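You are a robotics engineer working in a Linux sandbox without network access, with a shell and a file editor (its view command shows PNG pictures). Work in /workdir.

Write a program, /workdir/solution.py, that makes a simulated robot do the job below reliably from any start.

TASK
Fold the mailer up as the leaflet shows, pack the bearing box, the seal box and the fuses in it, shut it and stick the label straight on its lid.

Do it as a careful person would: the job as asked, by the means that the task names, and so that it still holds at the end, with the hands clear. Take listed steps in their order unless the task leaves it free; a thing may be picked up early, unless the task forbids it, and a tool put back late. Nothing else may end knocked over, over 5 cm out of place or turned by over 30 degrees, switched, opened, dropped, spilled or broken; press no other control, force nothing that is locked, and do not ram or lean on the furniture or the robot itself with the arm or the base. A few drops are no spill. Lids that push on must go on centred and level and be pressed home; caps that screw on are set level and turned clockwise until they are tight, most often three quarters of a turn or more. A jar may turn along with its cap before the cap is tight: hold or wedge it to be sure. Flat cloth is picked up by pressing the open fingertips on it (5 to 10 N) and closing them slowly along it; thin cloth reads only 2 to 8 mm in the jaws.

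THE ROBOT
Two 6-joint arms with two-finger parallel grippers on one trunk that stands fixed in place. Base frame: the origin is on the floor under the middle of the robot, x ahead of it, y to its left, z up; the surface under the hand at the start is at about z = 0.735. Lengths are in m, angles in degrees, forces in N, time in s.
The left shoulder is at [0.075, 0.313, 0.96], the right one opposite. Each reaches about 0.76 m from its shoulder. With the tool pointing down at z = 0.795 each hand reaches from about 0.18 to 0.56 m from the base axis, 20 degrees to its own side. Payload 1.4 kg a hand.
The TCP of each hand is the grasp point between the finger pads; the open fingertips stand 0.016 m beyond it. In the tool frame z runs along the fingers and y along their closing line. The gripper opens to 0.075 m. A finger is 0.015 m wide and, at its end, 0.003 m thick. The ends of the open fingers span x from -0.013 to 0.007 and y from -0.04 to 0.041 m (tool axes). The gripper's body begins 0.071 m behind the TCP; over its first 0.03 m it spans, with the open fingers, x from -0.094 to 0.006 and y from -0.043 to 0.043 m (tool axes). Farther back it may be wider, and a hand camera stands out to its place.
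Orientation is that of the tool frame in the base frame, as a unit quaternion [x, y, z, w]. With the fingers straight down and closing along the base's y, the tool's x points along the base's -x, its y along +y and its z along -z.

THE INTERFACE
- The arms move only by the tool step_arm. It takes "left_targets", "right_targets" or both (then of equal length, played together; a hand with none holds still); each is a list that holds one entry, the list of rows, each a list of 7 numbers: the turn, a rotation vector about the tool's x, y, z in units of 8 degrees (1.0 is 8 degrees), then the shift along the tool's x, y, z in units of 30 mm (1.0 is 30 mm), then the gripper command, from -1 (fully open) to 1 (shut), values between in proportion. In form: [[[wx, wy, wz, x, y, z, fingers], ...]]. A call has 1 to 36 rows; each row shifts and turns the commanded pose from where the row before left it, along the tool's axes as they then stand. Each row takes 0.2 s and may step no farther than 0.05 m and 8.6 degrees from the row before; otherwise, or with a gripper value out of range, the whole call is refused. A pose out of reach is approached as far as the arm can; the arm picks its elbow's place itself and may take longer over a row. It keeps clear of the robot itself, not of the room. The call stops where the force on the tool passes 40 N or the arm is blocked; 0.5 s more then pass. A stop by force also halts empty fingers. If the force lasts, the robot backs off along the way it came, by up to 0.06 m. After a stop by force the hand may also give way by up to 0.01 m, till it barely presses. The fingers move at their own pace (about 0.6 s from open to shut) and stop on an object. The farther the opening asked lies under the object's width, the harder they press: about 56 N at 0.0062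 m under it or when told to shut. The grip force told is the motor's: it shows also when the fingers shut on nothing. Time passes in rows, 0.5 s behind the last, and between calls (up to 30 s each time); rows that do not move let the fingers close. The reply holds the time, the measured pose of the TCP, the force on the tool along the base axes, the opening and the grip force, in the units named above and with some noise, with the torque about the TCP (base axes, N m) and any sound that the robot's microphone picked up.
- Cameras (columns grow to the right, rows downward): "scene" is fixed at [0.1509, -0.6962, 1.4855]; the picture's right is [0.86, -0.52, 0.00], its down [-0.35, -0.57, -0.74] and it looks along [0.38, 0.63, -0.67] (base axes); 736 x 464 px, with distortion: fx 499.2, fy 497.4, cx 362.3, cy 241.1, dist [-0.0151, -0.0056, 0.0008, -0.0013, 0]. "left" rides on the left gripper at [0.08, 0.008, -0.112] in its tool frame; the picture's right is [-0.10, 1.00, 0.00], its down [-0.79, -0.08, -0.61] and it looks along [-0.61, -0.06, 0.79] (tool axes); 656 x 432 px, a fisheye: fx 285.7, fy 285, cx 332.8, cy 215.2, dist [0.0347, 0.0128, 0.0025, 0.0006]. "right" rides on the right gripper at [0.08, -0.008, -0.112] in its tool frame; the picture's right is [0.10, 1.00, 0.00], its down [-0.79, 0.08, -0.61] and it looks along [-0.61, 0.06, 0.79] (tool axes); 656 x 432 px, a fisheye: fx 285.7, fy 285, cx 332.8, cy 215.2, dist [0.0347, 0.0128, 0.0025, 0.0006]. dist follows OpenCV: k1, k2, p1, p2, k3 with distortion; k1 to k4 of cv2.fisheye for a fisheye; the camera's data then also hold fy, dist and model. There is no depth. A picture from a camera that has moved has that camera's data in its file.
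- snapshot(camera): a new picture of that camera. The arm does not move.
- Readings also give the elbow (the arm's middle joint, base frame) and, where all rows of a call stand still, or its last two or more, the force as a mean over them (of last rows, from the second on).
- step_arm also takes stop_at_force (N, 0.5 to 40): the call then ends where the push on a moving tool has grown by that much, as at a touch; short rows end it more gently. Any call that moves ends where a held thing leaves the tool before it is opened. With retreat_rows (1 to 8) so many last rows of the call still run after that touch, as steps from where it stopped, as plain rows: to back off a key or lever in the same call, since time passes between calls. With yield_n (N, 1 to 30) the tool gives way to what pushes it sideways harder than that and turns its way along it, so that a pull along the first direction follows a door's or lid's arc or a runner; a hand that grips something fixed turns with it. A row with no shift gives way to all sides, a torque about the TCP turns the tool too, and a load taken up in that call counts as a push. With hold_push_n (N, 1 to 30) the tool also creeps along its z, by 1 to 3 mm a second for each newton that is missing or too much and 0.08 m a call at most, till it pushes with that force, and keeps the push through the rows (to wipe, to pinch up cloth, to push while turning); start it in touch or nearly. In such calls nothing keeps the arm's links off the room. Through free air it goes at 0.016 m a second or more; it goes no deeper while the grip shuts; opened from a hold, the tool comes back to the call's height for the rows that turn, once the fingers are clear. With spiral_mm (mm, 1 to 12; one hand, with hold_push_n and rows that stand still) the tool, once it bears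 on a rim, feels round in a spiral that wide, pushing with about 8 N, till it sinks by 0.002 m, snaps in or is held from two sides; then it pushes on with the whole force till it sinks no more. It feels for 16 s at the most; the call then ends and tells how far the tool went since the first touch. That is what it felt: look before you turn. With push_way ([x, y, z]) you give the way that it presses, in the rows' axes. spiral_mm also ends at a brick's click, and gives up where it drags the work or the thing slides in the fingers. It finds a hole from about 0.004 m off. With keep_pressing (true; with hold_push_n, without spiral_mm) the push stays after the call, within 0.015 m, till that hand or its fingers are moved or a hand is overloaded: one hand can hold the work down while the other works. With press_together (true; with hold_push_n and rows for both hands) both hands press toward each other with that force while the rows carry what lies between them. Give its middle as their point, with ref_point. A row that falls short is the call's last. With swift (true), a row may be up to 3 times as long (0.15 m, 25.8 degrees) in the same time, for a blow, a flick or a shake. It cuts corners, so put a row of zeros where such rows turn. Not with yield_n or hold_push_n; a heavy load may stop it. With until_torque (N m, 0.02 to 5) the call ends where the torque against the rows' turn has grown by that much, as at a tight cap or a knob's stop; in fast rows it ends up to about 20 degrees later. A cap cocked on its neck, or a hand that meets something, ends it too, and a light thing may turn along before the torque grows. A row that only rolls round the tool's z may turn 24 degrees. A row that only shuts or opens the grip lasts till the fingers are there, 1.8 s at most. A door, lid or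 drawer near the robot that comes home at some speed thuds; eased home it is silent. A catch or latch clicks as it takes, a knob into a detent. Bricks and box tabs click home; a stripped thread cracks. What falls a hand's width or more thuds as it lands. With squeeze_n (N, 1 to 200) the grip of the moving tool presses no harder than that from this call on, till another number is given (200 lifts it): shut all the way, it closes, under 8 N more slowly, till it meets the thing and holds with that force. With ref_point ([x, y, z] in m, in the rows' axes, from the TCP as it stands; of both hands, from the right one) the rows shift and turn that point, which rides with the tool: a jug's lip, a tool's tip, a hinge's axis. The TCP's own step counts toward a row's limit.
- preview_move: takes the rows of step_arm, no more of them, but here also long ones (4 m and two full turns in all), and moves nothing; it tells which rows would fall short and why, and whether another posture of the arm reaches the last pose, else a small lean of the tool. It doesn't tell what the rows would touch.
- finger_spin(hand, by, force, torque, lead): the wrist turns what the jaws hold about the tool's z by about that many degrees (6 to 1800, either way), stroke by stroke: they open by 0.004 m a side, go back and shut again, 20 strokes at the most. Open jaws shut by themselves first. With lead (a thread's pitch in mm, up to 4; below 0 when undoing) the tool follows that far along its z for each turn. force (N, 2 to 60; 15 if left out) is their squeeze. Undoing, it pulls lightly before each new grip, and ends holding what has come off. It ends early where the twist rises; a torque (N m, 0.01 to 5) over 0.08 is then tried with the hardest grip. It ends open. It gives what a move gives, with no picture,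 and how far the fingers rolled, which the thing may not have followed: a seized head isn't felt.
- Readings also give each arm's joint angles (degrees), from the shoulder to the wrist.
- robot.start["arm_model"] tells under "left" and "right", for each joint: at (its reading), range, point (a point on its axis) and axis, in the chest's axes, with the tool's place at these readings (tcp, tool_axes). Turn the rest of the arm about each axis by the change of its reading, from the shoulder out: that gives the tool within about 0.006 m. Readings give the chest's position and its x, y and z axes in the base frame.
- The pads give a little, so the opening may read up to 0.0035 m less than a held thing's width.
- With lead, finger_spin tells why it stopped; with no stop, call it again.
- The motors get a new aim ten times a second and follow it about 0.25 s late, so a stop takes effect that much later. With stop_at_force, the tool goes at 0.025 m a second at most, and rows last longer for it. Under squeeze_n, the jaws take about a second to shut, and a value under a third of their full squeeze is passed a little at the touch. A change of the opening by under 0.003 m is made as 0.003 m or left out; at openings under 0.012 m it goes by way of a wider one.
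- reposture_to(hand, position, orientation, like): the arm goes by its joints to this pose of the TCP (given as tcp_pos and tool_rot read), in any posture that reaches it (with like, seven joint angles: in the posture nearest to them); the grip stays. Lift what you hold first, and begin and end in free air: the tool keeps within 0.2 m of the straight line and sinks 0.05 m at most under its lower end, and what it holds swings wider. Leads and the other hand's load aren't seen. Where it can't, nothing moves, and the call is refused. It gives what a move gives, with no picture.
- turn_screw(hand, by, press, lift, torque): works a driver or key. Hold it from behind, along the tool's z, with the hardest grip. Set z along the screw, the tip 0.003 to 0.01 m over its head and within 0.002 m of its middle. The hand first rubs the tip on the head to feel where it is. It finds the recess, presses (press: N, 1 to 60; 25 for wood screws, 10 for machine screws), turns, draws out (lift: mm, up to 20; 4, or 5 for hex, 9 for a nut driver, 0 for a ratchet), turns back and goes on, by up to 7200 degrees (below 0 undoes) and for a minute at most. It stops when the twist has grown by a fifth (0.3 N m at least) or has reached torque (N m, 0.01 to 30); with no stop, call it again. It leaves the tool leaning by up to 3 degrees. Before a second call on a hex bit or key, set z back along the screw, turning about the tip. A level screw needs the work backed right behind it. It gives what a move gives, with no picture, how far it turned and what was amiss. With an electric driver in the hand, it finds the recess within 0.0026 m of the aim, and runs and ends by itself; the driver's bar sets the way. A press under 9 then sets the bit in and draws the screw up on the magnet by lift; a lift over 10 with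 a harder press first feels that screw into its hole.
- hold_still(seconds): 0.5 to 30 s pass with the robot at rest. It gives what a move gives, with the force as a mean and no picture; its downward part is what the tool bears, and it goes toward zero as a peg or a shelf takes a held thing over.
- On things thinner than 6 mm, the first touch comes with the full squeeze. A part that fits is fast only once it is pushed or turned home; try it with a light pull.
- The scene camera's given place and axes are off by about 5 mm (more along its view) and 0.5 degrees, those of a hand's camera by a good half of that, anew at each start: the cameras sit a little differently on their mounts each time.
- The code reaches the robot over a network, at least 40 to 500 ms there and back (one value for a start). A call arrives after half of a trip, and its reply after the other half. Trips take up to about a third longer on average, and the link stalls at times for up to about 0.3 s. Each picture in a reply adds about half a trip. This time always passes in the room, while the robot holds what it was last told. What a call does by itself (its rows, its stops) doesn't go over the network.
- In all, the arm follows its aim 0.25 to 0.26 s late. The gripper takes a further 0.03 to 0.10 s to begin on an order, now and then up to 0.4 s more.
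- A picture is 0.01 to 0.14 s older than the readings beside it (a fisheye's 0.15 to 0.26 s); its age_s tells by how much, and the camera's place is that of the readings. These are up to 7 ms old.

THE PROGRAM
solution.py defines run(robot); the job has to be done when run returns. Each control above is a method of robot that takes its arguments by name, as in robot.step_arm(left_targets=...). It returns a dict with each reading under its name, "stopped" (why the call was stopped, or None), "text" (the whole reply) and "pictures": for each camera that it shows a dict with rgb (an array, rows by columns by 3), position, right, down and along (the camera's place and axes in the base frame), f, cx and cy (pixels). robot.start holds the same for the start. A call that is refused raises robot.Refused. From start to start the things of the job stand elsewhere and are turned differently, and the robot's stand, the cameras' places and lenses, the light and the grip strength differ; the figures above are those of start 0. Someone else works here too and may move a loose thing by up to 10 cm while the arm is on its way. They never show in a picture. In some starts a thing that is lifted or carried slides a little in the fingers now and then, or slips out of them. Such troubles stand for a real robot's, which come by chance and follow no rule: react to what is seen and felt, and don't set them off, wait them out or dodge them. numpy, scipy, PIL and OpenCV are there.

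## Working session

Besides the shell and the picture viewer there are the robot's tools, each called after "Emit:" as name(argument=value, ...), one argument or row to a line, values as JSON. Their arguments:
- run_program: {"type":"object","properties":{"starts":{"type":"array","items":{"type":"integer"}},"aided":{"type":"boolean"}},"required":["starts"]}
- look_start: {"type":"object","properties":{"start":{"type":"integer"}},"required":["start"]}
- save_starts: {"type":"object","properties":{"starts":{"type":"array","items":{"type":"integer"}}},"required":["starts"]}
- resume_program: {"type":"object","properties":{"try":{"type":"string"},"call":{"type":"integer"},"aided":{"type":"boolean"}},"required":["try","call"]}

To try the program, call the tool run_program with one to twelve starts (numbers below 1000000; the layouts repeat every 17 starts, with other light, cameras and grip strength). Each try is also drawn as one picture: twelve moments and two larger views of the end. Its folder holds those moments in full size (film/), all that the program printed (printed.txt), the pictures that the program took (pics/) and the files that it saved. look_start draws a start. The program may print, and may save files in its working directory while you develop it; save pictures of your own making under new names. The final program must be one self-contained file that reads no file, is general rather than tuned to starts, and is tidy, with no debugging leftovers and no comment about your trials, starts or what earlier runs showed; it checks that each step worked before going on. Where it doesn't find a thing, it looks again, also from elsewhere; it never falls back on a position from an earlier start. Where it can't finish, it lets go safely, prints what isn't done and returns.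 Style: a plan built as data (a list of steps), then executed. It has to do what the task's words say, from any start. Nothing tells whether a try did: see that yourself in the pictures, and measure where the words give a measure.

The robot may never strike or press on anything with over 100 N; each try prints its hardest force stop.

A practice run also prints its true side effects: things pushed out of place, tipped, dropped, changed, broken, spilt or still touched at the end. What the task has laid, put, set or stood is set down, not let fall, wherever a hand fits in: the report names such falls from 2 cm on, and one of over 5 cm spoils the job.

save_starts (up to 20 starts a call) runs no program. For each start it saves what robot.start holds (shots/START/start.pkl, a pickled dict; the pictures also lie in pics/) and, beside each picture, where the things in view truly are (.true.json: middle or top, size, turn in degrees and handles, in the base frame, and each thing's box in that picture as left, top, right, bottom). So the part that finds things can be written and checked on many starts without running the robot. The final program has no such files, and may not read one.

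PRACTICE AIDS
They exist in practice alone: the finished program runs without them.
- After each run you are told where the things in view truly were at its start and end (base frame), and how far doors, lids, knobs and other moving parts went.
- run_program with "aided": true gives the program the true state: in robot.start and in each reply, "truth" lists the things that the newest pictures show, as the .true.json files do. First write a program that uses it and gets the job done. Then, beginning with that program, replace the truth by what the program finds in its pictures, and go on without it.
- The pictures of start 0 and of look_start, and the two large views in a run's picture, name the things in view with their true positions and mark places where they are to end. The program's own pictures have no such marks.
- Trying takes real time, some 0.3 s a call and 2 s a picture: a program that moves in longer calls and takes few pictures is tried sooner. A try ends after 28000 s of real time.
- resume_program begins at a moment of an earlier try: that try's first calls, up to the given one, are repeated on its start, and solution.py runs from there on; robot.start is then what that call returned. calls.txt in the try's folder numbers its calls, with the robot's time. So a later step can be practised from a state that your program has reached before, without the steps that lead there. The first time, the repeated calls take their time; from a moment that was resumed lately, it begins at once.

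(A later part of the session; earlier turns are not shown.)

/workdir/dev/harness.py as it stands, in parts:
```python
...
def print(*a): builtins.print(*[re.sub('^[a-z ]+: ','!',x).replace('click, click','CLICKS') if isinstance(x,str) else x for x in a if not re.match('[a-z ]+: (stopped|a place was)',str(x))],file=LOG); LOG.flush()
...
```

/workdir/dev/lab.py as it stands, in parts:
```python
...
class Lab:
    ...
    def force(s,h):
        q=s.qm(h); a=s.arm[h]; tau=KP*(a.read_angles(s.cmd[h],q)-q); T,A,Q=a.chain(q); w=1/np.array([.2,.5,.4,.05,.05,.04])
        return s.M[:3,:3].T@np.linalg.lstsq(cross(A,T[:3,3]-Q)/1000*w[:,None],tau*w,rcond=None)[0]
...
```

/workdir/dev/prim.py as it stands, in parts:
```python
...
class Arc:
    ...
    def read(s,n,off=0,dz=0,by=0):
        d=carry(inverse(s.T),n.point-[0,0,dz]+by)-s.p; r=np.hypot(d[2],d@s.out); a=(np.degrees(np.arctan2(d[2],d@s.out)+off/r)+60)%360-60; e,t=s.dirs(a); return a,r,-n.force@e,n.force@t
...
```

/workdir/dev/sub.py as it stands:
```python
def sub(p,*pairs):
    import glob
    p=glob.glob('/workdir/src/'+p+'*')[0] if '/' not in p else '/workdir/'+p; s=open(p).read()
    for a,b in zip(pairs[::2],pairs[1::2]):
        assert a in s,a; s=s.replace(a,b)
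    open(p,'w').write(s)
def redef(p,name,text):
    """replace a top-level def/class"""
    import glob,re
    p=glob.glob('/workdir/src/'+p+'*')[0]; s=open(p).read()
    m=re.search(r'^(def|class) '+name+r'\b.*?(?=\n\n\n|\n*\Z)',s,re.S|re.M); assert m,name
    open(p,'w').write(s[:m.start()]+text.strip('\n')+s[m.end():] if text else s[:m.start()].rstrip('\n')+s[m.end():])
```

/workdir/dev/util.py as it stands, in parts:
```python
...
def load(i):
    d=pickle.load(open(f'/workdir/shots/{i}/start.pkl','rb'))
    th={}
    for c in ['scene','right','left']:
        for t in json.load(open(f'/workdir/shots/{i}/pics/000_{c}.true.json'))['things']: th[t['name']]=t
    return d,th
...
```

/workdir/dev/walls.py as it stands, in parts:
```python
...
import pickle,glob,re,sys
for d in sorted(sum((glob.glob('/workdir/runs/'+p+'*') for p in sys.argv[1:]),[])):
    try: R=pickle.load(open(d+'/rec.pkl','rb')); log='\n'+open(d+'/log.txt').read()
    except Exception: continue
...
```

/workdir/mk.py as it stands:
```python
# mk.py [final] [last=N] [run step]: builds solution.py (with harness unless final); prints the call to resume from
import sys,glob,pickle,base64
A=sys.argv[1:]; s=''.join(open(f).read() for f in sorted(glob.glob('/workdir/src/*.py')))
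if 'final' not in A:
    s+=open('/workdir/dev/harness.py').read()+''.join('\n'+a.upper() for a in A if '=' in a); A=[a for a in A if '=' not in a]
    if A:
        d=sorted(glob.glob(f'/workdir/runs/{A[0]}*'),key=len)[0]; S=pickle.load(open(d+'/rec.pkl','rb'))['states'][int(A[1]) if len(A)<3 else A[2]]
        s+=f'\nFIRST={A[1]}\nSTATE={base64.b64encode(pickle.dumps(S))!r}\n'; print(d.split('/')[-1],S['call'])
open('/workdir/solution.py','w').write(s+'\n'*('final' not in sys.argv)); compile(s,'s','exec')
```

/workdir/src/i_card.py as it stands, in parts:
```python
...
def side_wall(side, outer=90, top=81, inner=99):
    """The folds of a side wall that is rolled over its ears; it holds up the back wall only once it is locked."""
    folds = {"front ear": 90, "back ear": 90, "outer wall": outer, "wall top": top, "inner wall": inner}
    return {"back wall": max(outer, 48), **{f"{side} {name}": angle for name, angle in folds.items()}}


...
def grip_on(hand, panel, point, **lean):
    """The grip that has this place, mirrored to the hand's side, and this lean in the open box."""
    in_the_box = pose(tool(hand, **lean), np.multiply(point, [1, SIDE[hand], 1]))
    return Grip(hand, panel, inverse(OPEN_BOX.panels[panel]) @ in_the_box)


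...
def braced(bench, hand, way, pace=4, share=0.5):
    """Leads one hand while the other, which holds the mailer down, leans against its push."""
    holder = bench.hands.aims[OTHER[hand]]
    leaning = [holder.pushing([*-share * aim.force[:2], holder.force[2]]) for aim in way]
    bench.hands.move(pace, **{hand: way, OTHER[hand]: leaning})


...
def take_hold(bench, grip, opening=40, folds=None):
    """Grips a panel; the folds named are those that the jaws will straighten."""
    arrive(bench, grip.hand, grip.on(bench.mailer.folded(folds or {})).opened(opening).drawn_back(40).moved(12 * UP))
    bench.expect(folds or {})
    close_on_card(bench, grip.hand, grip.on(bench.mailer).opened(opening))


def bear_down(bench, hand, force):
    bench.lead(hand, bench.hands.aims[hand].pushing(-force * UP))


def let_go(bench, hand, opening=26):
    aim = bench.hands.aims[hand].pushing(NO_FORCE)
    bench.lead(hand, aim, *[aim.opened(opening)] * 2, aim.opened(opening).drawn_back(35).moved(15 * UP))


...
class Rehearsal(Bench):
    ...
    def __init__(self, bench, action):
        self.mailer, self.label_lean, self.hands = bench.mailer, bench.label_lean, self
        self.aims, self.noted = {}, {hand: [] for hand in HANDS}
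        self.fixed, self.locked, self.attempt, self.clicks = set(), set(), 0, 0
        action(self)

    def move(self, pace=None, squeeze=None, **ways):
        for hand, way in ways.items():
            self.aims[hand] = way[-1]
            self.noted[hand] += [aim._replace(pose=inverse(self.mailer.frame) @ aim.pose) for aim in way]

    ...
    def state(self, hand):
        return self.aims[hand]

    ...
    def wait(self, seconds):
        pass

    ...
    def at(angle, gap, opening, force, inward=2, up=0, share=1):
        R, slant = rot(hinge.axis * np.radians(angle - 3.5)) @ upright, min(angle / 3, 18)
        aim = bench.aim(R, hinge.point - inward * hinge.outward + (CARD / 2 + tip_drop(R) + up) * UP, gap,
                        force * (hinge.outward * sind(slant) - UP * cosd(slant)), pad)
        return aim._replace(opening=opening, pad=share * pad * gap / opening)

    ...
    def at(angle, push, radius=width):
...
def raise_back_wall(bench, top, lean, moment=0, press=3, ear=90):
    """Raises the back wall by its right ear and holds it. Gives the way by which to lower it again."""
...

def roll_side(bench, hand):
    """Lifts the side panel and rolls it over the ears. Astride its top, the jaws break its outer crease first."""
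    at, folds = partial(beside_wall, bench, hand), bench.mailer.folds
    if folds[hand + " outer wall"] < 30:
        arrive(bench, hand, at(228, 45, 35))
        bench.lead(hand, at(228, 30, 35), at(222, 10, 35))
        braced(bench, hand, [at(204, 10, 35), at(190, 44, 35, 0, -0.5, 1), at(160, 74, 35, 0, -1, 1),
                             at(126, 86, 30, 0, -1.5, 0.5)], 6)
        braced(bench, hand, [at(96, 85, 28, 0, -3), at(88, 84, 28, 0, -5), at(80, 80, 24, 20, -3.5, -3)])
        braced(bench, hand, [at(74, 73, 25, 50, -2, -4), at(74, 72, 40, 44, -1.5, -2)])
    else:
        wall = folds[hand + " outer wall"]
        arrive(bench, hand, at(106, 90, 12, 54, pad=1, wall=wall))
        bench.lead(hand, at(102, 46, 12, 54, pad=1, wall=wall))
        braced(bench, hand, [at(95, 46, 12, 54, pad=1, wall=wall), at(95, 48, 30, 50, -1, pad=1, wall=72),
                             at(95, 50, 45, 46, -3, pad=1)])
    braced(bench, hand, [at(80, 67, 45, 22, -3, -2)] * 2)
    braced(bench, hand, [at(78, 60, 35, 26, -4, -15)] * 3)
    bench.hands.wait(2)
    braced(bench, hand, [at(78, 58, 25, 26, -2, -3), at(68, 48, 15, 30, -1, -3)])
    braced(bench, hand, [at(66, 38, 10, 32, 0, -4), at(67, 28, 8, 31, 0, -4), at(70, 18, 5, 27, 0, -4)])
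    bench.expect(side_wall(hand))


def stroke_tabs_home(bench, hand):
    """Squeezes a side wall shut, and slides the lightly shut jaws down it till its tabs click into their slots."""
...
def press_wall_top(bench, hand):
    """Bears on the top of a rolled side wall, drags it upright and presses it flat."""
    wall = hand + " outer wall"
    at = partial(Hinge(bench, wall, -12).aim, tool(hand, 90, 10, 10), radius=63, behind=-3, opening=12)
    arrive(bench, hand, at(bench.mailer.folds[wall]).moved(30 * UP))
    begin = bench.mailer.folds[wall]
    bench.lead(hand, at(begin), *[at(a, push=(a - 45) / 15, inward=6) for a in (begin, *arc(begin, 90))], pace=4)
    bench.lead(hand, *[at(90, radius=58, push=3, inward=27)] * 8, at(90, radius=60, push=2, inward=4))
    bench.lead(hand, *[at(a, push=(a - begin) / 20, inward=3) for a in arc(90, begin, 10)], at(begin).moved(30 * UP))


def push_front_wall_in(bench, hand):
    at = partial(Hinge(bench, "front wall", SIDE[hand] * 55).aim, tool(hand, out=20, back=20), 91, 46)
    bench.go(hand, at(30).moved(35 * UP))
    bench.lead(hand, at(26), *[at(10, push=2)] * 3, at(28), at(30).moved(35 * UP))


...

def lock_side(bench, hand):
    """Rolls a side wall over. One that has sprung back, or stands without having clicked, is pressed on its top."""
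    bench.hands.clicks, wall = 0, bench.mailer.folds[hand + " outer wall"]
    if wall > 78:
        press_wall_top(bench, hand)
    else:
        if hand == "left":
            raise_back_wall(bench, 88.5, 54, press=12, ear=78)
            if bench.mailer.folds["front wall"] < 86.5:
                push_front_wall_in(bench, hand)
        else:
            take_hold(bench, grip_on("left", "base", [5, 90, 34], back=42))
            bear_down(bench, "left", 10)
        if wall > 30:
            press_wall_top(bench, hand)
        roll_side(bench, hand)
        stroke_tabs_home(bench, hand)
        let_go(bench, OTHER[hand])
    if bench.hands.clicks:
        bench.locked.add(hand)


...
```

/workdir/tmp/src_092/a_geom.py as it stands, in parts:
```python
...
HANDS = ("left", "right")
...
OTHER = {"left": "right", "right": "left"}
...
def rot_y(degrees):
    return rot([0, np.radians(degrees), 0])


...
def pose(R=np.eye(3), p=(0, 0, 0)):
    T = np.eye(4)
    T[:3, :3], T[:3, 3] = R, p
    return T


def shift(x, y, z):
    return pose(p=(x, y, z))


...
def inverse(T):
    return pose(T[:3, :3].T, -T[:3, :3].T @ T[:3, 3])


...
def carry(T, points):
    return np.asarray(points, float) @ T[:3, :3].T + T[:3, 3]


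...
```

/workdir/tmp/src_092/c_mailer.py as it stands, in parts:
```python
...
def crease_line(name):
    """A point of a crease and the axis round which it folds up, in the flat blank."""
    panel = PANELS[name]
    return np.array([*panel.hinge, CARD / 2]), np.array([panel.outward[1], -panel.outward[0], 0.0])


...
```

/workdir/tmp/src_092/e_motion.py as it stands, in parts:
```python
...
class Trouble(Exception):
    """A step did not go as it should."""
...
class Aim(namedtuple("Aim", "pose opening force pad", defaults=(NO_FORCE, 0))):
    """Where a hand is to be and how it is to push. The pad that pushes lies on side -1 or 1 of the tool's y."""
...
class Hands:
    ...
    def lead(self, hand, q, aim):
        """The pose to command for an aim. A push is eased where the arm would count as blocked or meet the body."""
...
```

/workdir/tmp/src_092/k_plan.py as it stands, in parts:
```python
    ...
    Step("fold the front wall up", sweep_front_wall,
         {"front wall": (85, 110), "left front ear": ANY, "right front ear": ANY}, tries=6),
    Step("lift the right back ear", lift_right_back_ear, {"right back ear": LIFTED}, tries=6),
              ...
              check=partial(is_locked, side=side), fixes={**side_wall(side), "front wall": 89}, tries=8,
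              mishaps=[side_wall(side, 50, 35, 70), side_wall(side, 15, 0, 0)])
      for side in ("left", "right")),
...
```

Emit:
resume_program(
  try="091_start205",
  call=291,
  aided=true,
)

```text
start 205: the program ran to its end; ended at 1225 s after 147 calls; force stops 2, the hardest at 40 N; side effects: none; picture: runs/092_start205/film.png
truly, at the start (base frame, m): mailer middle [0.297, -0.127, 0.736], turned -89.0 degrees; bearing box middle [0.47, 0.338, 0.753], turned -153.0 degrees; mailer inside top [0.301, -0.127, 0.738], turned -89.0 degrees; seal box middle [0.492, 0.255, 0.758], turned -164.0 degrees; fuses middle [0.514, 0.172, 0.755], turned -154.0 degrees; label middle [0.333, -0.483, 0.81], turned -59.0 degrees; mailer left inner wall middle [0.292, 0.059, 0.736], turned to 0.0 degrees (shut 90.0, open 0.0); mailer left wall top middle [0.293, 0.028, 0.736], turned to 0.0 degrees (shut 90.0, open 0.0); mailer back wall middle [0.382, -0.125, 0.736], turned to -0.0 degrees (shut 90.0, open 0.0); mailer front wall middle [0.212, -0.129, 0.736], turned to 0.0 degrees (shut 90.0, open 0.0); mailer left outer wall middle [0.294, -0.005, 0.736], turned to -0.0 degrees (shut 90.0, open 0.0); mailer left back ear middle [0.378, -0.011, 0.736], turned to 0.0 degrees (shut 90.0, open 0.0); mailer right outer wall middle [0.3, -0.25, 0.736], turned to -0.0 degrees (shut 90.0, open 0.0); mailer left front ear middle [0.21, -0.014, 0.736], turned to -0.0 degrees (shut 90.0, open 0.0); mailer right back ear middle [0.384, -0.24, 0.736], turned to 0.0 degrees (shut 90.0, open 0.0); mailer right front ear middle [0.215, -0.244, 0.736], turned to -0.0 degrees (shut 90.0, open 0.0)
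truly, at the end (base frame, m): mailer middle [0.398, -0.05, 0.736], turned -94.0 degrees; bearing box middle [0.47, 0.338, 0.753], turned -153.0 degrees; mailer inside top [0.402, -0.05, 0.738], turned -94.0 degrees; seal box middle [0.492, 0.255, 0.758], turned -164.0 degrees; fuses middle [0.514, 0.172, 0.755], turned -154.0 degrees; label middle [0.333, -0.483, 0.81], turned -59.0 degrees; mailer right inner wall middle [0.384, -0.234, 0.755], turned to 0.9 degrees (shut 90.0, open 0.0); mailer right lid wing middle [0.451, -0.158, 0.85], turned to 0.0 degrees (shut 90.0, open 0.0); label feeder middle [0.37, -0.461, 0.772], turned -59.0 degrees; mailer left lid wing middle [0.456, 0.046, 0.851], turned to 32.0 degrees (shut 90.0, open 0.0); mailer right wall top middle [0.386, -0.203, 0.748], turned to 1.0 degrees (shut 90.0, open 0.0); spares board middle [0.492, 0.255, 0.739], turned -157.0 degrees; mailer left wall top middle [0.405, 0.04, 0.795], turned to 81.4 degrees (shut 90.0, open 0.0); mailer right outer wall middle [0.389, -0.172, 0.742], turned to 11.0 degrees (shut 90.0, open 0.0); mailer left outer wall middle [0.406, 0.043, 0.766], turned to 89.6 degrees (shut 90.0, open 0.0); mailer right front ear middle [0.358, -0.141, 0.765], turned to 80.9 degrees (shut 90.0, open 0.0)
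truly, parts that move: mailer left inner wall turns from 90 (shut) to 0 (open) degrees: 0 at the start, 0 to 109.1 on the way, 97.8 at the end; mailer left wall top turns from 90 (shut) to 0 (open) degrees: 0 at the start, 0 to 98.7 on the way, 81.4 at the end; mailer back wall turns from 90 (shut) to 0 (open) degrees: -0 at the start, -0.1 to 89.6 on the way, 89.6 at the end; mailer front wall turns from 90 (shut) to 0 (open) degrees: 0 at the start, 0 to 155.9 on the way, 88 at the end; mailer left outer wall turns from 90 (shut) to 0 (open) degrees: -0 at the start, -0 to 90.4 on the way, 89.6 at the end; mailer left back ear turns from 90 (shut) to 0 (open) degrees: 0 at the start, 0 to 164.3 on the way, 89.5 at the end; mailer right outer wall turns from 90 (shut) to 0 (open) degrees: -0 at the start, -0 to 39 on the way, 11 at the end; mailer left front ear turns from 90 (shut) to 0 (open) degrees: -0 at the start, -61.7 to 168 on the way, 89.5 at the end
reached all cpu 62
```

```bash
cd /workdir; python dev/walls.py 092; ./lg 092_start205 9 | grep -v " go" | cut -c1-150 | sed 's/row=[0-9]*([0-9]*)//' | head -42
```

```text
92_205  sw  fw 88.3 (88) - - - | bw 39.8 (38) 89.0 89.0 - - | ears 89 87 top 97 tries 3

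  [295] l-57,39,39 d0,-1,-0 F0,0,-0 w2.4 close_on_card
  [296] l-20,55,38 d-1,0,-1 F0,1,1 w2.4 pull_mailer M36,15,-1
  [297] l-59,61,80 d-1,1,-2 F0,0,-0 w26.0 let_go
  [306] r63,-88,35 d-1,1,-2 F0,0,1 w2.0 close_on_card
  [307] r31,-95,28 d-4,-1,-3 F2,0,-9 w2.0 raise_back_wall M-3,1,-3 bw=89(39) rbe=76(90)
  [310] l-20,221,10 d-2,-1,-0 F0,1,1 w0.0 roll_side
  [311] l-17,122,89 d1,-4,3 F1,-2,-1 w0.0 r37,-92,27 d-5,0,-3 F3,1,-12 w2.0 roll_side low=70(16)
  [312] l-23,68,87 d-5,-12,7 F2,-3,-4 w20.4 r38,-93,27 d-4,-1,-3 F3,2,-12 w2.0 roll_side M-15,-10,10 liw=12(-0) lwt=25(-0) low=90(16) rbe=86(78)
  [313] l-22,66,79 d-4,-8,7 F2,-2,-4 w45.2 r38,-94,27 d-3,-2,-3 F2,1,-10 w2.0 roll_side M-17,-13,12 liw=8(-0) lwt=38(-0) low=90(16) rbe=87(78)
  [314] l-18,73,75 d0,-7,8 F1,-2,-3 w22.0 r38,-94,27 d-3,-2,-3 F3,2,-12 w2.0 roll_side M-16,-13,11 lwt=32(-0) low=90(16) rbe=87(78)
  [315] l-13,71,63 d5,-7,3 F2,-1,-12 w25.6 r38,-94,27 d-3,-2,-3 F1,2,-9 w2.0 roll_side M-16,-13,11 lwt=97(-0) low=87(16) rbe=87(78)
  [317] l-2,70,63 d16,2,15 F1,-4,-8 w28.8 r40,-100,27 d-2,-8,-4 F0,1,-8 w2.0 roll_side M-9,-14,7 liw=8(-0) lwt=96(-0) low=87(16)
  [318] l24,68,55 d42,-2,37 F0,-3,-10 w28.0 r41,-103,27 d-1,-11,-4 F1,2,-8 w2.0 roll_side M1,-12,1 liw=48(-0) lwt=99(-0) low=89(16) llw=14(0)
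  [319] l26,79,51 d44,-11,33 F-3,0,-6 w13.6 stroke_tabs_home M6,-9,-2 liw=63(99) lwt=98(81) llw=42(0)
  [320] l19,81,44 d37,-9,28 F4,1,-23 w13.6 R26 stroke_tabs_home M4,-9,-1 liw=62(99) lwt=98(81) llw=46(0)
  [321] l22,78,50 d40,-12,32 F-4,0,-3 w13.6 stroke_tabs_home M4,-9,-1 liw=62(99) lwt=98(81) llw=46(0)
  [322] l20,81,44 d38,-9,28 F-2,0,-6 w26.4 stroke_tabs_home M4,-9,-1 liw=59(99) lwt=98(81) llw=33(0)
  [323] l21,80,45 d39,-10,27 F-3,0,-5 w14.4 stroke_tabs_home M7,-8,-3 liw=66(99) lwt=95(81) llw=47(0)
  [324] l15,82,39 d33,-8,23 F4,1,-22 w14.4 R26 stroke_tabs_home M5,-8,-2 liw=68(99) lwt=94(81) llw=47(0)
  [325] l19,79,45 d37,-11,27 F-4,0,-2 w15.2 stroke_tabs_home M5,-8,-2 liw=68(99) lwt=94(81) llw=47(0)
  [326] l5,81,31 d23,-9,15 F-3,1,-1 w27.6 stroke_tabs_home M5,-7,-2 liw=63(99) lwt=96(81)
  [327] l4,81,30 d22,-9,12 F-2,1,-2 w17.2 stroke_tabs_home M4,-6,-2 liw=80(99)
  [328] l-6,81,17 d12,-9,1 F3,3,-17 w20.8 stroke_tabs_home liw=81(99)
  [329] l-8,83,20 d10,-7,2 F-2,1,3 w20.0 stroke_tabs_home M-5,-2,2 liw=84(99)
  [330] l-11,84,17 d7,-6,1 F-1,1,-1 w26.4 stroke_tabs_home M-5,-2,2 liw=78(99)
  [331] l-31,94,100 d1,3,1 F0,0,1 w75.2 stroke_tabs_home M-4,-1,2 liw=48(99) lwt=58(81) llw=20(0)
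  [332] r13,-100,65 d-1,0,-1 F1,0,-2 w26.4 let_go M-8,-1,1 liw=48(99) lwt=58(81) low=51(90)
insp[369] liw=48(99) lwt=58(81)
glance[371] bw=47(92)
  [372] r33,-90,27 d0,0,-2 F0,0,-0 w2.0 close_on_card bw=47(92)
  [373] r34,-95,30 d-1,0,-0 F1,0,-11 w2.0 raise_back_wall M-19,-13,11 t3 bw=45(92)
glance[375] M-18,-13,11 t3 liw=47(99) lwt=57(81) bw=45(88) rbe=89(78)
he mailer has moved
  [376] r0,-98,67 d-2,3,0 F3,1,-4 w18.4 back_off M-19,-12,11 liw=47(99) lwt=57(81) llw=20(0)
insp[397] liw=47(99) lwt=57(81) llw=20(0)
glance[399] liw=47(99) lwt=57(81) llw=20(0)
  [400] l-55,38,42 d2,-2,3 F0,-1,-2 w2.4 close_on_card liw=47(99) lwt=57(81)
  [401] l-19,56,41 d1,-1,2 F0,-1,-2 w2.4 pull_mailer M30,10,-9 liw=47(99) lwt=57(81)
  [402] l-56,63,80 d1,3,-2 F0,-1,-2 w25.6 let_go liw=47(99) lwt=57(81) llw=20(0)
insp[406] liw=47(99) lwt=57(81)
  [409] r60,-89,34 d-3,1,-4 F0,0,3 w2.0 close_on_card
```

```bash
cd /workdir; cat > dev/yaw.py <<'EOF'
# yaw.py side RUNS: mailer slip and hand deviation through the first roll
import glob,re,sys
st={'left':9,'right':10}[sys.argv[1]]
for d in sorted(sum((glob.glob('/workdir/runs/'+p+'*') for p in sys.argv[2:]),[])):
    try: log='\n'+open(d+'/log.txt').read()
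    except Exception: continue
    if f'\n-{st}\n' not in log: continue
    L=[l for l in log.split(f'\n-{st}\n')[1].split(f'\n#{st}')[0].split('\n') if ' roll_side' in l][:8]
    m=lambda l:(re.search(r' M(\S+)',l) or [0,'.'])[1]; dd=lambda l:re.search(r' d(\S+)',l)[1]
    print(d.split('/')[-1][1:].replace('start','').ljust(7),*[m(L[i]) for i in (1,2,5,7)],'|',*[dd(L[i]) for i in (1,2,3,5,6,7)])
EOF
python dev/yaw.py left 085 086 090 091 092; echo; python dev/yaw.py right 086 091
```

```text
85_1    . -5,-1,2 -5,-2,2 -5,-2,2 | 1,-3,2 -4,-5,2 -3,-8,4 4,-4,-5 3,-3,3 2,-1,-4
85_10   . . -4,-4,2 -4,-4,2 | 1,-1,2 -1,-1,3 -3,-7,5 5,-5,1 6,-4,5 5,-2,-3
85_11   . . -4,-3,3 0,-4,1 | 0,-5,2 -6,-7,2 -6,-10,3 0,-6,-3 5,1,4 4,-7,-0
85_12   . -4,-2,2 -5,-2,2 -5,-2,2 | 0,-2,3 -4,-8,5 -3,-6,6 2,-4,-3 2,-3,3 1,1,-5
85_6    . . . . | 0,-2,2 -2,-5,4 0,-7,7 7,-3,-1 7,-2,7 5,-2,-2
85_9    . . -4,-3,1 -4,-3,1 | 1,-4,5 0,-6,8 0,-7,10 4,-1,0 5,-3,7 7,-5,2
86_19   . . . . | 0,-4,6 -4,-7,6 -4,-9,8 2,-4,-4 -1,-1,2 -1,0,-5
86_24   . . -4,-1,2 -4,-1,2 | 0,-4,4 -3,-7,4 -1,-8,7 2,-5,1 5,-4,8 4,-4,0
86_25   . -4,-3,1 -4,-4,1 -3,-5,0 | 3,-1,2 0,-8,5 3,-5,6 8,-2,-2 10,2,6 9,-4,0
86_30   . -2,-2,2 -2,-3,2 -2,-3,2 | -1,-3,3 -5,-10,3 -3,-8,6 1,-7,-3 3,-6,6 3,-8,0
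86_31   . -4,-3,1 -5,-4,1 -5,-4,1 | 0,-2,4 -5,-7,4 -3,-6,6 1,-3,1 2,-3,4 3,-4,0
86_32   . -5,-2,3 -6,-3,4 -2,-4,1 | 1,-4,6 -2,-12,9 0,-6,8 4,-2,-1 8,2,6 4,-4,3
90_41   . -5,-1,3 -5,-2,3 -5,-2,3 | 2,-3,1 -2,-6,3 -1,-7,5 3,-4,1 6,-4,7 5,-1,-2
90_47   . . -3,-4,2 -1,-5,1 | 3,-4,2 0,-10,3 2,-10,6 8,-5,0 11,3,3 9,-4,-0
91_200  . -4,-4,1 -5,-5,2 -5,-5,2 | -1,-2,1 -4,-7,5 -3,-6,6 1,-4,-3 3,-4,5 1,-8,-1
91_201  . . -5,-3,2 -5,-3,2 | 0,-2,3 -3,-4,5 -2,-6,7 3,-5,2 4,-5,7 4,-3,2
91_202  . -9,-3,4 -10,-5,5 -5,-7,2 | 0,-4,5 -7,-13,7 -3,-6,6 1,-5,-0 12,1,9 5,-8,2
91_203  . -6,-1,3 -6,-3,4 4,-1,-2 | 3,-2,3 -2,-10,6 1,-5,7 6,-2,-3 12,2,8 4,-2,-2
91_204  . . -4,-1,2 -4,-1,2 | 2,-2,4 -2,-6,6 0,-5,6 5,-3,-2 5,-2,5 2,1,-2
91_205  . 2,-24,2 -8,-17,6 -10,-15,7 | 0,3,-0 0,28,-7 1,17,-13 -20,30,-44 -12,15,-11 -8,25,-8
91_206  . . -2,-2,2 -5,-1,2 | 2,-1,4 -2,-6,7 0,-6,9 4,-4,-4 -1,0,2 1,1,-4
91_207  . -3,-4,3 -4,-5,3 -2,-5,2 | 1,-2,-0 -4,-9,2 -2,-8,3 3,-5,-5 5,3,2 4,-6,-2
91_208  . -7,-6,4 -9,-8,5 4,-8,-3 | 2,-5,2 -6,-13,4 -2,-11,7 4,-8,-1 9,0,7 31,0,24
92_205  . -15,-10,10 -16,-13,11 1,-12,1 | 1,-4,3 -5,-12,7 -4,-8,7 5,-7,3 16,2,15 42,-2,37

86_19   . . . . | 1,3,2 0,3,1 -1,7,3 2,3,-8 2,2,1 1,2,-2
86_24   . . . . | 3,4,3 2,16,9 5,6,9 9,2,-0 8,4,5 8,3,-0
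86_25   . . . . | 0,4,4 -2,8,4 -2,6,6 2,1,-3 3,1,5 2,6,2
86_30   . . . . | 1,1,4 0,3,4 3,2,5 7,-3,-1 8,0,6 9,1,3
86_31   . . . . | 2,2,3 -1,6,4 0,5,6 5,-1,-2 5,2,5 6,4,2
86_32   . . . . | -2,6,3 -3,12,4 -2,9,5 3,3,-6 2,4,2 2,3,4
91_200  . . . . | 0,3,4 -1,6,2 1,4,6 7,-2,-3 5,1,5 6,1,3
91_201  . . . . | 2,4,1 1,7,2 1,8,4 6,1,-3 7,3,5 6,3,0
91_202  . . . . | -2,1,5 -3,6,5 -2,5,7 2,0,-2 2,2,6 1,3,1
91_203  . . . . | 2,4,5 1,7,7 1,8,8 6,-1,-2 4,2,6 4,3,1
91_204  . . . . | 2,3,2 2,11,7 3,5,7 7,2,-1 8,4,6 7,3,1
91_205  . . . . | 2,2,4 2,14,7 3,6,6 7,1,-2 8,3,7 9,4,3
91_206  . . . . | 2,6,5 -1,10,5 -2,8,6 2,5,-7 2,5,3 2,5,1
91_207  . . . . | 3,1,2 2,5,5 3,2,6 5,-1,-1 6,2,5 4,1,-0
91_208  . . . . | 1,3,6 0,7,8 0,5,9 3,-2,0 4,1,7 5,2,5
```

```bash
cd /workdir
python - <<'EOF'
import sys; sys.path.insert(0,'dev')
from sub import *
sub('i_','raise_back_wall(bench, 88.5, 54, press=12, ear=78)','raise_back_wall(bench, 91.5, 56, press=12, ear=78)',
'''def roll_side(bench, hand):''','''def is_rolled(bench, side):
    return bench.mailer.folds[side + " wall top"] > 20


def bear_on_wall_top(bench, hand, touching, pressing, seconds):
    """The first wall top passes the back wall only if the hand that holds that wall lets it lean out meanwhile."""
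    holder = slack = bench.hands.aims[OTHER[hand]]
    if not bench.locked and holder.force.any():
        crease = bench.mailer.frame @ shift(*crease_line("back wall")[0])
        slack = Aim(crease @ pose(rot_y(3.5)) @ inverse(crease) @ holder.pose, 0, holder.force * [1, 1, 0.7])
    bench.hands.move(4, **{hand: [touching, pressing, pressing, pressing], OTHER[hand]: [slack]})
    bench.hands.wait(seconds)
    bench.lead(OTHER[hand], holder)


def roll_side(bench, hand):''',
'''    at, folds = partial(beside_wall, bench, hand), bench.mailer.folds
    if folds[hand + " outer wall"] < 30:
''','''    at = partial(beside_wall, bench, hand)
    if not is_rolled(bench, hand):
''',
'''        braced(bench, hand, [at(96, 85, 28, 0, -3), at(88, 84, 28, 0, -5), at(80, 80, 24, 20, -3.5, -3)])
''','''        braced(bench, hand, [at(96, 85, 28, 0, -3), at(88, 84, 28, 0, -5), at(80, 80, 24, 20, -3.5, -3)])
        if abs(carry(inverse(bench.mailer.frame), bench.hands.state(hand).point)[1]) > 95:
            raise Trouble("the side wall jams on the ears")
''',
'''        wall = folds[hand + " outer wall"]
''','''        wall = bench.mailer.folds[hand + " outer wall"]
''',
'''    braced(bench, hand, [at(78, 60, 35, 26, -4, -15)] * 3)
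    bench.hands.wait(2)
    braced(bench, hand, [at(78, 58, 25, 26, -2, -3), at(68, 48, 15, 30, -1, -3)])
''','''    bear_on_wall_top(bench, hand, at(80, 66, 44, 22, -3, -3.5), at(78, 60, 35, 26, -4, -15), 1)
    braced(bench, hand, [at(78, 58, 25, 26, -2, -3), at(68, 48, 15, 30, -1, -4)])
''',
'''    bench.lead(hand, *[at(90, radius=58, push=3, inward=27)] * 8, at(90, radius=60, push=2, inward=4))
''','''    bear_on_wall_top(bench, hand, at(90, push=3, inward=6), at(90, radius=58, push=3, inward=27), 0.5)
    bench.lead(hand, at(90, radius=60, push=2, inward=4))
''',
'''    bench.hands.clicks, wall = 0, bench.mailer.folds[hand + " outer wall"]
    if wall > 78:
''','''    bench.hands.clicks = 0
    if is_rolled(bench, hand) and bench.mailer.folds[hand + " outer wall"] > 78:
''','''        if wall > 30:
''','''        if is_rolled(bench, hand):
''')
sub('k_','mishaps=[side_wall(side, 50, 35, 70), side_wall(side, 15, 0, 0)]','mishaps=[side_wall(side, *folds) for folds in ((50, 35, 70), (50, 55, 52), (15, 0, 0))]')
EOF
python mk.py 091_start205 9 last=9
```

```text
091_start205 291
```

```bash
cd /workdir; python - <<'EOF'
import sys; sys.path.insert(0,'dev')
from sub import *
sub('i_','if not bench.locked and holder.force.any():','if hand == "left" and holder.force.any():',
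'self.aims, self.noted = {}, {hand: [] for hand in HANDS}','self.aims, self.noted = dict(bench.hands.aims), {hand: [] for hand in HANDS}')
redef('i_','lock_side','''
def hold_for_side(bench, side):
    """The other hand holds the mailer: by the back wall, which it raises, or by the side wall that is locked."""
    if side == "left":
        raise_back_wall(bench, 91.5, 56, press=12, ear=78)
        if bench.mailer.folds["front wall"] < 86.5:
            push_front_wall_in(bench, side)
    else:
        take_hold(bench, grip_on("left", "base", [5, 90, 34], back=42))
        bear_down(bench, "left", 10)


def lock_side(bench, hand):
    """Rolls a side wall over till its tabs click. One that stands without a click is pressed home by its top."""
    rolled = is_rolled(bench, hand)
    stands = rolled and bench.mailer.folds[hand + " outer wall"] > 78
    bench.locked.discard(hand)
    bench.hands.clicks = 0
    if not stands:
        hold_for_side(bench, hand)
    if rolled:
        press_wall_top(bench, hand)
    if not stands:
        roll_side(bench, hand)
        stroke_tabs_home(bench, hand)
        let_go(bench, OTHER[hand])
    if stands or bench.hands.clicks:
        bench.locked.add(hand)
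''')
EOF
python mk.py 091_start205 9 last=10
```

```text
091_start205 291
```

Emit:
resume_program(
  try="091_start205",
  call=291,
  aided=true,
)

```text
start 205: the program ran to its end; ended at 904 s after 62 calls; force stops 0; side effects: none; picture: runs/093_start205/film.png
truly, at the start (base frame, m): mailer middle [0.297, -0.127, 0.736], turned -89.0 degrees; bearing box middle [0.47, 0.338, 0.753], turned -153.0 degrees; mailer inside top [0.301, -0.127, 0.738], turned -89.0 degrees; seal box middle [0.492, 0.255, 0.758], turned -164.0 degrees; fuses middle [0.514, 0.172, 0.755], turned -154.0 degrees; label middle [0.333, -0.483, 0.81], turned -59.0 degrees; mailer left inner wall middle [0.292, 0.059, 0.736], turned to 0.0 degrees (shut 90.0, open 0.0); mailer left wall top middle [0.293, 0.028, 0.736], turned to 0.0 degrees (shut 90.0, open 0.0); mailer back wall middle [0.382, -0.125, 0.736], turned to -0.0 degrees (shut 90.0, open 0.0); mailer front wall middle [0.212, -0.129, 0.736], turned to 0.0 degrees (shut 90.0, open 0.0); mailer left outer wall middle [0.294, -0.005, 0.736], turned to -0.0 degrees (shut 90.0, open 0.0); mailer left back ear middle [0.378, -0.011, 0.736], turned to 0.0 degrees (shut 90.0, open 0.0); mailer right outer wall middle [0.3, -0.25, 0.736], turned to -0.0 degrees (shut 90.0, open 0.0); mailer left front ear middle [0.21, -0.014, 0.736], turned to -0.0 degrees (shut 90.0, open 0.0); mailer right back ear middle [0.384, -0.24, 0.736], turned to 0.0 degrees (shut 90.0, open 0.0); mailer right front ear middle [0.215, -0.244, 0.736], turned to -0.0 degrees (shut 90.0, open 0.0)
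truly, at the end (base frame, m): mailer middle [0.393, -0.054, 0.736], turned -91.0 degrees; bearing box middle [0.47, 0.338, 0.753], turned -153.0 degrees; mailer inside top [0.397, -0.054, 0.738], turned -91.0 degrees; seal box middle [0.492, 0.255, 0.758], turned -164.0 degrees; fuses middle [0.514, 0.172, 0.755], turned -154.0 degrees; label middle [0.333, -0.483, 0.81], turned -59.0 degrees; label feeder middle [0.37, -0.461, 0.772], turned -59.0 degrees; mailer left lid wing middle [0.454, 0.049, 0.85], turned to -1.1 degrees (shut 90.0, open 0.0); mailer right lid wing middle [0.452, -0.157, 0.85], turned to 0.0 degrees (shut 90.0, open 0.0); mailer left wall top middle [0.394, 0.037, 0.795], turned to 81.0 degrees (shut 90.0, open 0.0); mailer right wall top middle [0.392, -0.144, 0.795], turned to 80.5 degrees (shut 90.0, open 0.0); spares board middle [0.492, 0.255, 0.739], turned -157.0 degrees; mailer left outer wall middle [0.394, 0.04, 0.766], turned to 89.6 degrees (shut 90.0, open 0.0); mailer right outer wall middle [0.392, -0.147, 0.766], turned to 89.6 degrees (shut 90.0, open 0.0); mailer left inner wall middle [0.394, 0.033, 0.767], turned to 98.2 degrees (shut 90.0, open 0.0); mailer right inner wall middle [0.392, -0.14, 0.767], turned to 98.7 degrees (shut 90.0, open 0.0)
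truly, parts that move: mailer left inner wall turns from 90 (shut) to 0 (open) degrees: 0 at the start, 0 to 109.4 on the way, 98.2 at the end; mailer left wall top turns from 90 (shut) to 0 (open) degrees: 0 at the start, 0 to 99 on the way, 81 at the end; mailer back wall turns from 90 (shut) to 0 (open) degrees: -0 at the start, -0 to 91.9 on the way, 89.1 at the end; mailer front wall turns from 90 (shut) to 0 (open) degrees: 0 at the start, 0 to 89.1 on the way, 89.1 at the end; mailer left outer wall turns from 90 (shut) to 0 (open) degrees: -0 at the start, -0 to 90.4 on the way, 89.6 at the end; mailer left back ear turns from 90 (shut) to 0 (open) degrees: 0 at the start, 0 to 90.7 on the way, 89.5 at the end; mailer right outer wall turns from 90 (shut) to 0 (open) degrees: -0 at the start, -0 to 90.4 on the way, 89.6 at the end; mailer left front ear turns from 90 (shut) to 0 (open) degrees: -0 at the start, -0 to 90.5 on the way, 89.5 at the end
reached all cpu 7
```

```bash
cd /workdir; python dev/walls.py 093; python dev/yaw.py left 093;  python dev/yaw.py right 093; ./lga 093; ./lg 093_start205 9 | grep -v " go" | cut -c1-150 | sed 's/row=[0-9]*([0-9]*)//' | sed -n 5,24p
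```

```text
== 093_start205
 gl[309] row=3(17) >>[321] !CLICKS #9 low=90 >>[346] !CLICKS insp[353] rfe=90(80) #10 row=90 
  [306] r64,-89,34 d-1,0,-3 F0,0,0 w2.0 close_on_card
  [307] r31,-95,26 d-2,0,-3 F-1,0,-5 w2.0 raise_back_wall M-4,0,-2  bw=92(39) rbe=76(90)
glance[309] 
  [310] l-20,220,9 d-2,-2,-1 F-1,1,2 w0.0 roll_side 
  [311] l-18,123,88 d0,-3,2 F0,-1,-1 w0.0 r36,-92,26 d-3,-1,-4 F0,1,-8 w2.0 roll_side low=69(16) 
  [312] l-20,78,83 d-2,-2,3 F2,-4,-4 w19.6 r36,-93,26 d-3,-2,-3 F0,1,-8 w2.0 roll_side M-4,-1,1 liw=15(-0) lwt=28(0) low=90(16) 
  [313] l-20,70,77 d-2,-4,5 F1,-1,-3 w43.2 r37,-95,26 d-2,-4,-3 F0,1,-7 w2.0 roll_side M-5,-4,2 liw=16(-0) lwt=45(0) low=90(16) 
  [314] l-18,75,74 d0,-5,7 F1,-3,-3 w22.0 r37,-95,26 d-2,-4,-3 F0,1,-8 w2.0 roll_side M-5,-4,2 liw=12(-0) lwt=47(0) low=90(16) 
  [315] l-17,73,55 d1,-5,-5 F1,1,-9 w25.6 r39,-95,28 d-2,-4,-3 F0,2,-8 w2.0 bear_on_wall_top M-5,-4,2 liw=30(-0) lwt=99(0) low=88(16) 
  [317] r37,-95,27 d-2,-4,-3 F-1,1,-7 w2.0 bear_on_wall_top M-5,-4,2 liw=30(-0) lwt=99(0) low=88(16) 
  [318] l-15,66,53 d3,-2,5 F1,-1,-5 w28.4 r37,-95,26 d-2,-4,-3 F0,1,-6 w2.0 roll_side M-5,-4,2 liw=25(-0) lwt=98(0) low=88(16) 
  [319] l-12,65,19 d6,-5,1 F-1,1,-1 w28.8 r37,-95,26 d-2,-4,-3 F0,0,-6 w2.0 roll_side M-5,-4,2 liw=60(-0) lwt=98(0) low=89(16) 
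  [320] l-17,88,15 d1,-2,-3 F0,1,-2 w14.0 stroke_tabs_home M-6,-3,2 liw=109(99) lwt=69(81) 
>[321] !CLICKS
  [321] l-19,90,24 d-1,0,8 F8,1,-28 w9.2 R30 stroke_tabs_home M-6,-1,1 
  [322] l-17,89,24 d1,-1,6 F1,-1,-3 w14.4 stroke_tabs_home M-5,-1,1 
  [323] l-32,90,99 d0,-1,1 F0,0,-1 w75.2 stroke_tabs_home M-5,-1,1 
  [324] r11,-98,65 d0,0,1 F1,0,-1 w26.0 let_go M-5,-1,1 
[329] @394,-53,-1 low=90 Traceback (most recent call last):
  File "/workdir/dev/walls.py", line 12, in <module>
    print(d.split('/')[-1][1:].replace('start','').ljust(7),'sw',seq('front wall',0,R['states'][2]['call'],'%.0f') if 2 in R['states'] else '','fw',seq('front wall',0,rb[0]-1),'(%.0f)'%bel['front wall'],*[seq('front wall',a,b) for a,b in ((rb[0]+2,rs[0]),(rs[1],rs[4]),(rs[5],rs[7]))],
                                                                                                                                                                                                                                                                                    ~~^^^
IndexError: list index out of range
Traceback (most recent call last):
  File "/workdir/dev/yaw.py", line 10, in <module>
    print(d.split('/')[-1][1:].replace('start','').ljust(7),*[m(L[i]) for i in (1,2,5,7)],'|',*[dd(L[i]) for i in (1,2,3,5,6,7)])
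                                                                ~^^^
IndexError: list index out of range
Traceback (most recent call last):
  File "/workdir/dev/yaw.py", line 10, in <module>
    print(d.split('/')[-1][1:].replace('start','').ljust(7),*[m(L[i]) for i in (1,2,5,7)],'|',*[dd(L[i]) for i in (1,2,3,5,6,7)])
                                                                ~^^^
IndexError: list index out of range
```

```bash
cd /workdir; sed -i "s/if ' roll_side' in l\]\[:8\]/if ' roll_side' in l or ' bear_on' in l][:9]/" dev/walls.py dev/yaw.py; sed -i "s/(1,2,5,7)/(1,2,5,8)/; s/(1,2,3,5,6,7)/(1,2,3,5,7,8)/" dev/yaw.py; grep -h -B2 -A3 "40 N" runs/091_start20[25]/log.txt runs/08[56]*/log.txt runs/090*/log.txt | cut -c1-140 | head -70; ./lg 091_start206 1 | grep sweep | cut -c1-120 | tail -14
```

```text
    [111] r-68,-53,3 d-1,2,1 F1,0,-12 w71.9 pinch_up
    [112] r-67,-53,2 d-2,2,0 F2,-1,-14 w66.7 pinch_up
 >>[113] STOP r3 (right): 40 N
    [113] r-83,-54,3 d0,0,-0 F0,0,-0 w58.3 pinch_up

    [114] l30,112,42 d-4,6,-9 F0,-1,2 w16.1 back_off M-1,4,0
--
    [83] r-68,-54,4 d-1,1,2 F1,0,-11 w71.6 pinch_up
    [84] r-66,-54,3 d-1,1,1 F1,0,-11 w60.4 pinch_up
 >>[85] STOP r3 (right): 40 N
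    [85] r-84,-60,3 d0,0,-0 F0,0,-0 w68.8 pinch_up

    [86] l28,110,46 d-4,3,-5 F1,0,1 w16.0 back_off M-1,4,-0
--
    [102] r-67,-53,3 d-2,2,1 F1,-1,-12 w66.0 pinch_up
    [103] r-59,-53,4 d-1,2,2 F1,-1,-25 w62.4 R26 pinch_up
 >>[104] STOP r2 (right): 40 N
    [104] r-84,-59,4 d0,0,0 F0,0,-0 w59.2 pinch_up

    [105] l29,110,44 d-3,4,-7 F0,0,3 w16.0 back_off
--
    [484] l-18,71,13 d0,1,-5 F0,1,-1 w27.2 r38,-94,27 d-2,-3,-3 F1,1,-10 w2.0 roll_side liw=88(61) lwt=76(35) low=89(52)
    [485] l-18,91,11 d0,1,-7 F-1,1,0 w14.0 stroke_tabs_home lwt=70(81)
 >>[486] STOP r18 (left): 40 N
    [486] l-14,93,7 d0,0,-0 F-1,0,2 w8.8 stroke_tabs_home liw=108(99) lwt=72(81)
    [487] l-23,94,13 d-5,4,-5 F1,0,-0 w14.0 stroke_tabs_home M-2,4,1 liw=109(99) lwt=70(81)
    [488] l-24,96,8 d-6,6,-8 F0,0,0 w28.0 stroke_tabs_home M-3,4,1 liw=109(99) lwt=70(81)
--
    [82] r-67,-53,3 d-2,2,1 F1,-1,-11 w66.7 pinch_up
    [83] r-59,-53,4 d-1,2,2 F1,-1,-24 w63.5 R27 pinch_up
 >>[84] STOP r1 (right): 40 N
    [84] r-84,-58,4 d0,0,0 F0,0,-0 w60.5 pinch_up

    [85] l29,111,43 d-4,3,-7 F0,0,2 w16.3 back_off
--
    [84] r-56,-53,3 d2,2,1 F1,-1,-25 w64.8 R24 pinch_up
    [85] r-57,-54,3 d7,1,0 F0,0,-22 w63.8 pinch_up
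 >>[86] STOP r9 (right): 40 N
    [86] r-84,-57,25 d0,0,-0 F0,0,-0 w56.3 pinch_up fw=13(0)

    [87] l30,112,43 d-2,7,-8 F0,0,4 w16.3 back_off M-1,6,-0 fw=13(0)
--
    [85] r-53,-54,2 d5,1,-1 F0,0,-21 w63.2 pinch_up
    [86] r-54,-55,2 d9,0,-1 F-1,0,-19 w62.2 pinch_up
 >>[87] STOP r9 (right): 40 N
    [87] r-81,-58,20 d0,0,-0 F0,0,-0 w55.2 pinch_up fw=13(-0)

    [88] l29,112,45 d-3,5,-6 F0,0,3 w16.0 back_off M0,5,-0 fw=13(-0)
--
    [306] l-16,71,14 d2,1,-4 F-1,1,-0 w27.4 r35,-95,30 d-1,-5,0 F2,1,-8 w2.3 roll_side liw=93(72) lwt=73(35) low=89(53)
    [307] l-17,93,12 d1,3,-6 F-1,1,1 w14.1 stroke_tabs_home liw=109(99) lwt=69(81)
 >>[308] STOP r19 (left): 40 N
    [308] l-12,92,6 d0,0,-0 F-1,0,2 w9.1 stroke_tabs_home
    [309] l-22,95,14 d-4,5,-4 F1,-1,-0 w14.1 stroke_tabs_home
    [310] l-24,97,7 d-6,7,-9 F1,0,-1 w27.7 stroke_tabs_home
  [143] r-102,-46,18 d-1,-1,-1 F3,0,2 w40.1 l10,40,4 d-2,0,0 F-1,0,-12 w0.0 sweep_front_wall fw=32(19)
  [144] r-91,-48,29 d1,-3,-1 F3,1,4 w40.1 l11,40,4 d-1,0,0 F-2,0,-12 w0.0 sweep_front_wall fw=46(19)
  [145] r-77,-47,38 d3,-2,-1 F3,0,5 w40.1 l12,40,4 d0,0,0 F-2,1,-12 w0.0 sweep_front_wall M4,-1,3 fw=63(19)
  [146] r-57,-45,44 d9,0,-0 F3,-1,6 w40.1 l12,40,4 d0,0,0 F-2,1,-12 w0.0 sweep_front_wall M5,-1,3 fw=84(19)
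  [147] r-48,-45,45 d5,0,-1 F4,-1,2 w40.1 l12,40,4 d0,0,0 F-1,0,-12 w0.0 sweep_front_wall M5,-1,3 fw=94(19)
  [148] r-41,-45,44 d1,0,1 F4,0,-1 w40.1 l12,40,4 d0,0,0 F-1,0,-12 w0.0 sweep_front_wall M6,-1,3 fw=104(19)
  [149] r-30,-44,40 d0,1,0 F3,0,-2 w40.1 l13,40,4 d0,0,0 F-1,0,-13 w0.0 sweep_front_wall M6,-1,3 fw=120(19)
  [150] r-25,-43,37 d0,2,-0 F3,-1,-1 w40.1 l12,40,4 d0,0,0 F-1,0,-13 w0.0 sweep_front_wall M6,-1,3 fw=127(19)
  [151] r-22,-44,33 d1,1,-3 F4,-1,-2 w40.1 l12,40,4 d0,0,0 F-1,0,-13 w0.0 sweep_front_wall M6,-1,3 fw=135(19)
  [152] r-20,-44,32 d1,1,-2 F5,-1,-4 w40.1 l13,40,4 d0,0,0 F-1,1,-13 w0.0 sweep_front_wall M6,-1,4 fw=137(19)
  [153] r-19,-44,31 d0,1,-2 F6,0,-7 w40.5 l13,40,4 d0,0,0 F-1,1,-13 w0.0 sweep_front_wall M6,-1,4 rfe=-9(1) lfe=-9(0) fw
  [154] r-18,-45,29 d-1,0,-2 F7,-1,-9 w40.5 l13,40,4 d0,0,0 F-1,1,-12 w0.0 sweep_front_wall M6,-1,4 rfe=-15(1) lfe=-15(0
  [155] r-17,-44,28 d-2,1,-2 F7,-1,-11 w40.5 l13,40,4 d0,0,0 F-1,1,-12 w0.0 sweep_front_wall M6,-1,4 rfe=-21(1) lfe=-21(
  [157] r-72,-43,83 d-1,2,0 F0,0,-0 w39.8 l14,41,4 d2,1,-0 F0,0,-16 w0.0 sweep_front_wall M6,-1,4 rfe=-10(1) lfe=-10(0) 
```

```bash
cd /workdir; python - <<'EOF'
import sys; sys.path.insert(0,'dev')
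from sub import *
sub('k_','{"front wall": (85, 110),','{"front wall": (87, 110),')
EOF
python - <<'EOF'
import pickle,glob
for d in sorted(glob.glob('/workdir/runs/08[456]*')+glob.glob('/workdir/runs/09[01]*')):
    R=pickle.load(open(d+'/rec.pkl','rb')); c=R['states'][2]['call']
    print('%.1f(%.1f)'%([t['now'] for k,T in R['calls'] if k<=c for t in T if t['name']=='mailer front wall'][-1],R['states'][2]['mailer'][1]['folds']['front wall']),end=' ')
EOF
python mk.py 091_start206 1 last=9
```

```text
94.4(93.0) 90.1(88.3) 93.5(92.9) 89.5(87.2) 92.8(91.7) 93.8(92.3) 87.7(86.4) 93.1(92.3) 90.7(89.5) 86.5(85.0) 85.0(85.2) 91.4(90.2) 88.4(86.3) 91.7(89.9) 92.6(91.3) 93.1(92.6) 92.8(92.5) 93.1(91.6) 93.6(92.8) 88.6(86.3) 91.8(89.9) 93.6(92.3) 89.8(88.3) 92.3(91.2) 85.8(85.8) 88.8(89.1) 89.4(87.4) 091_start206 108
```

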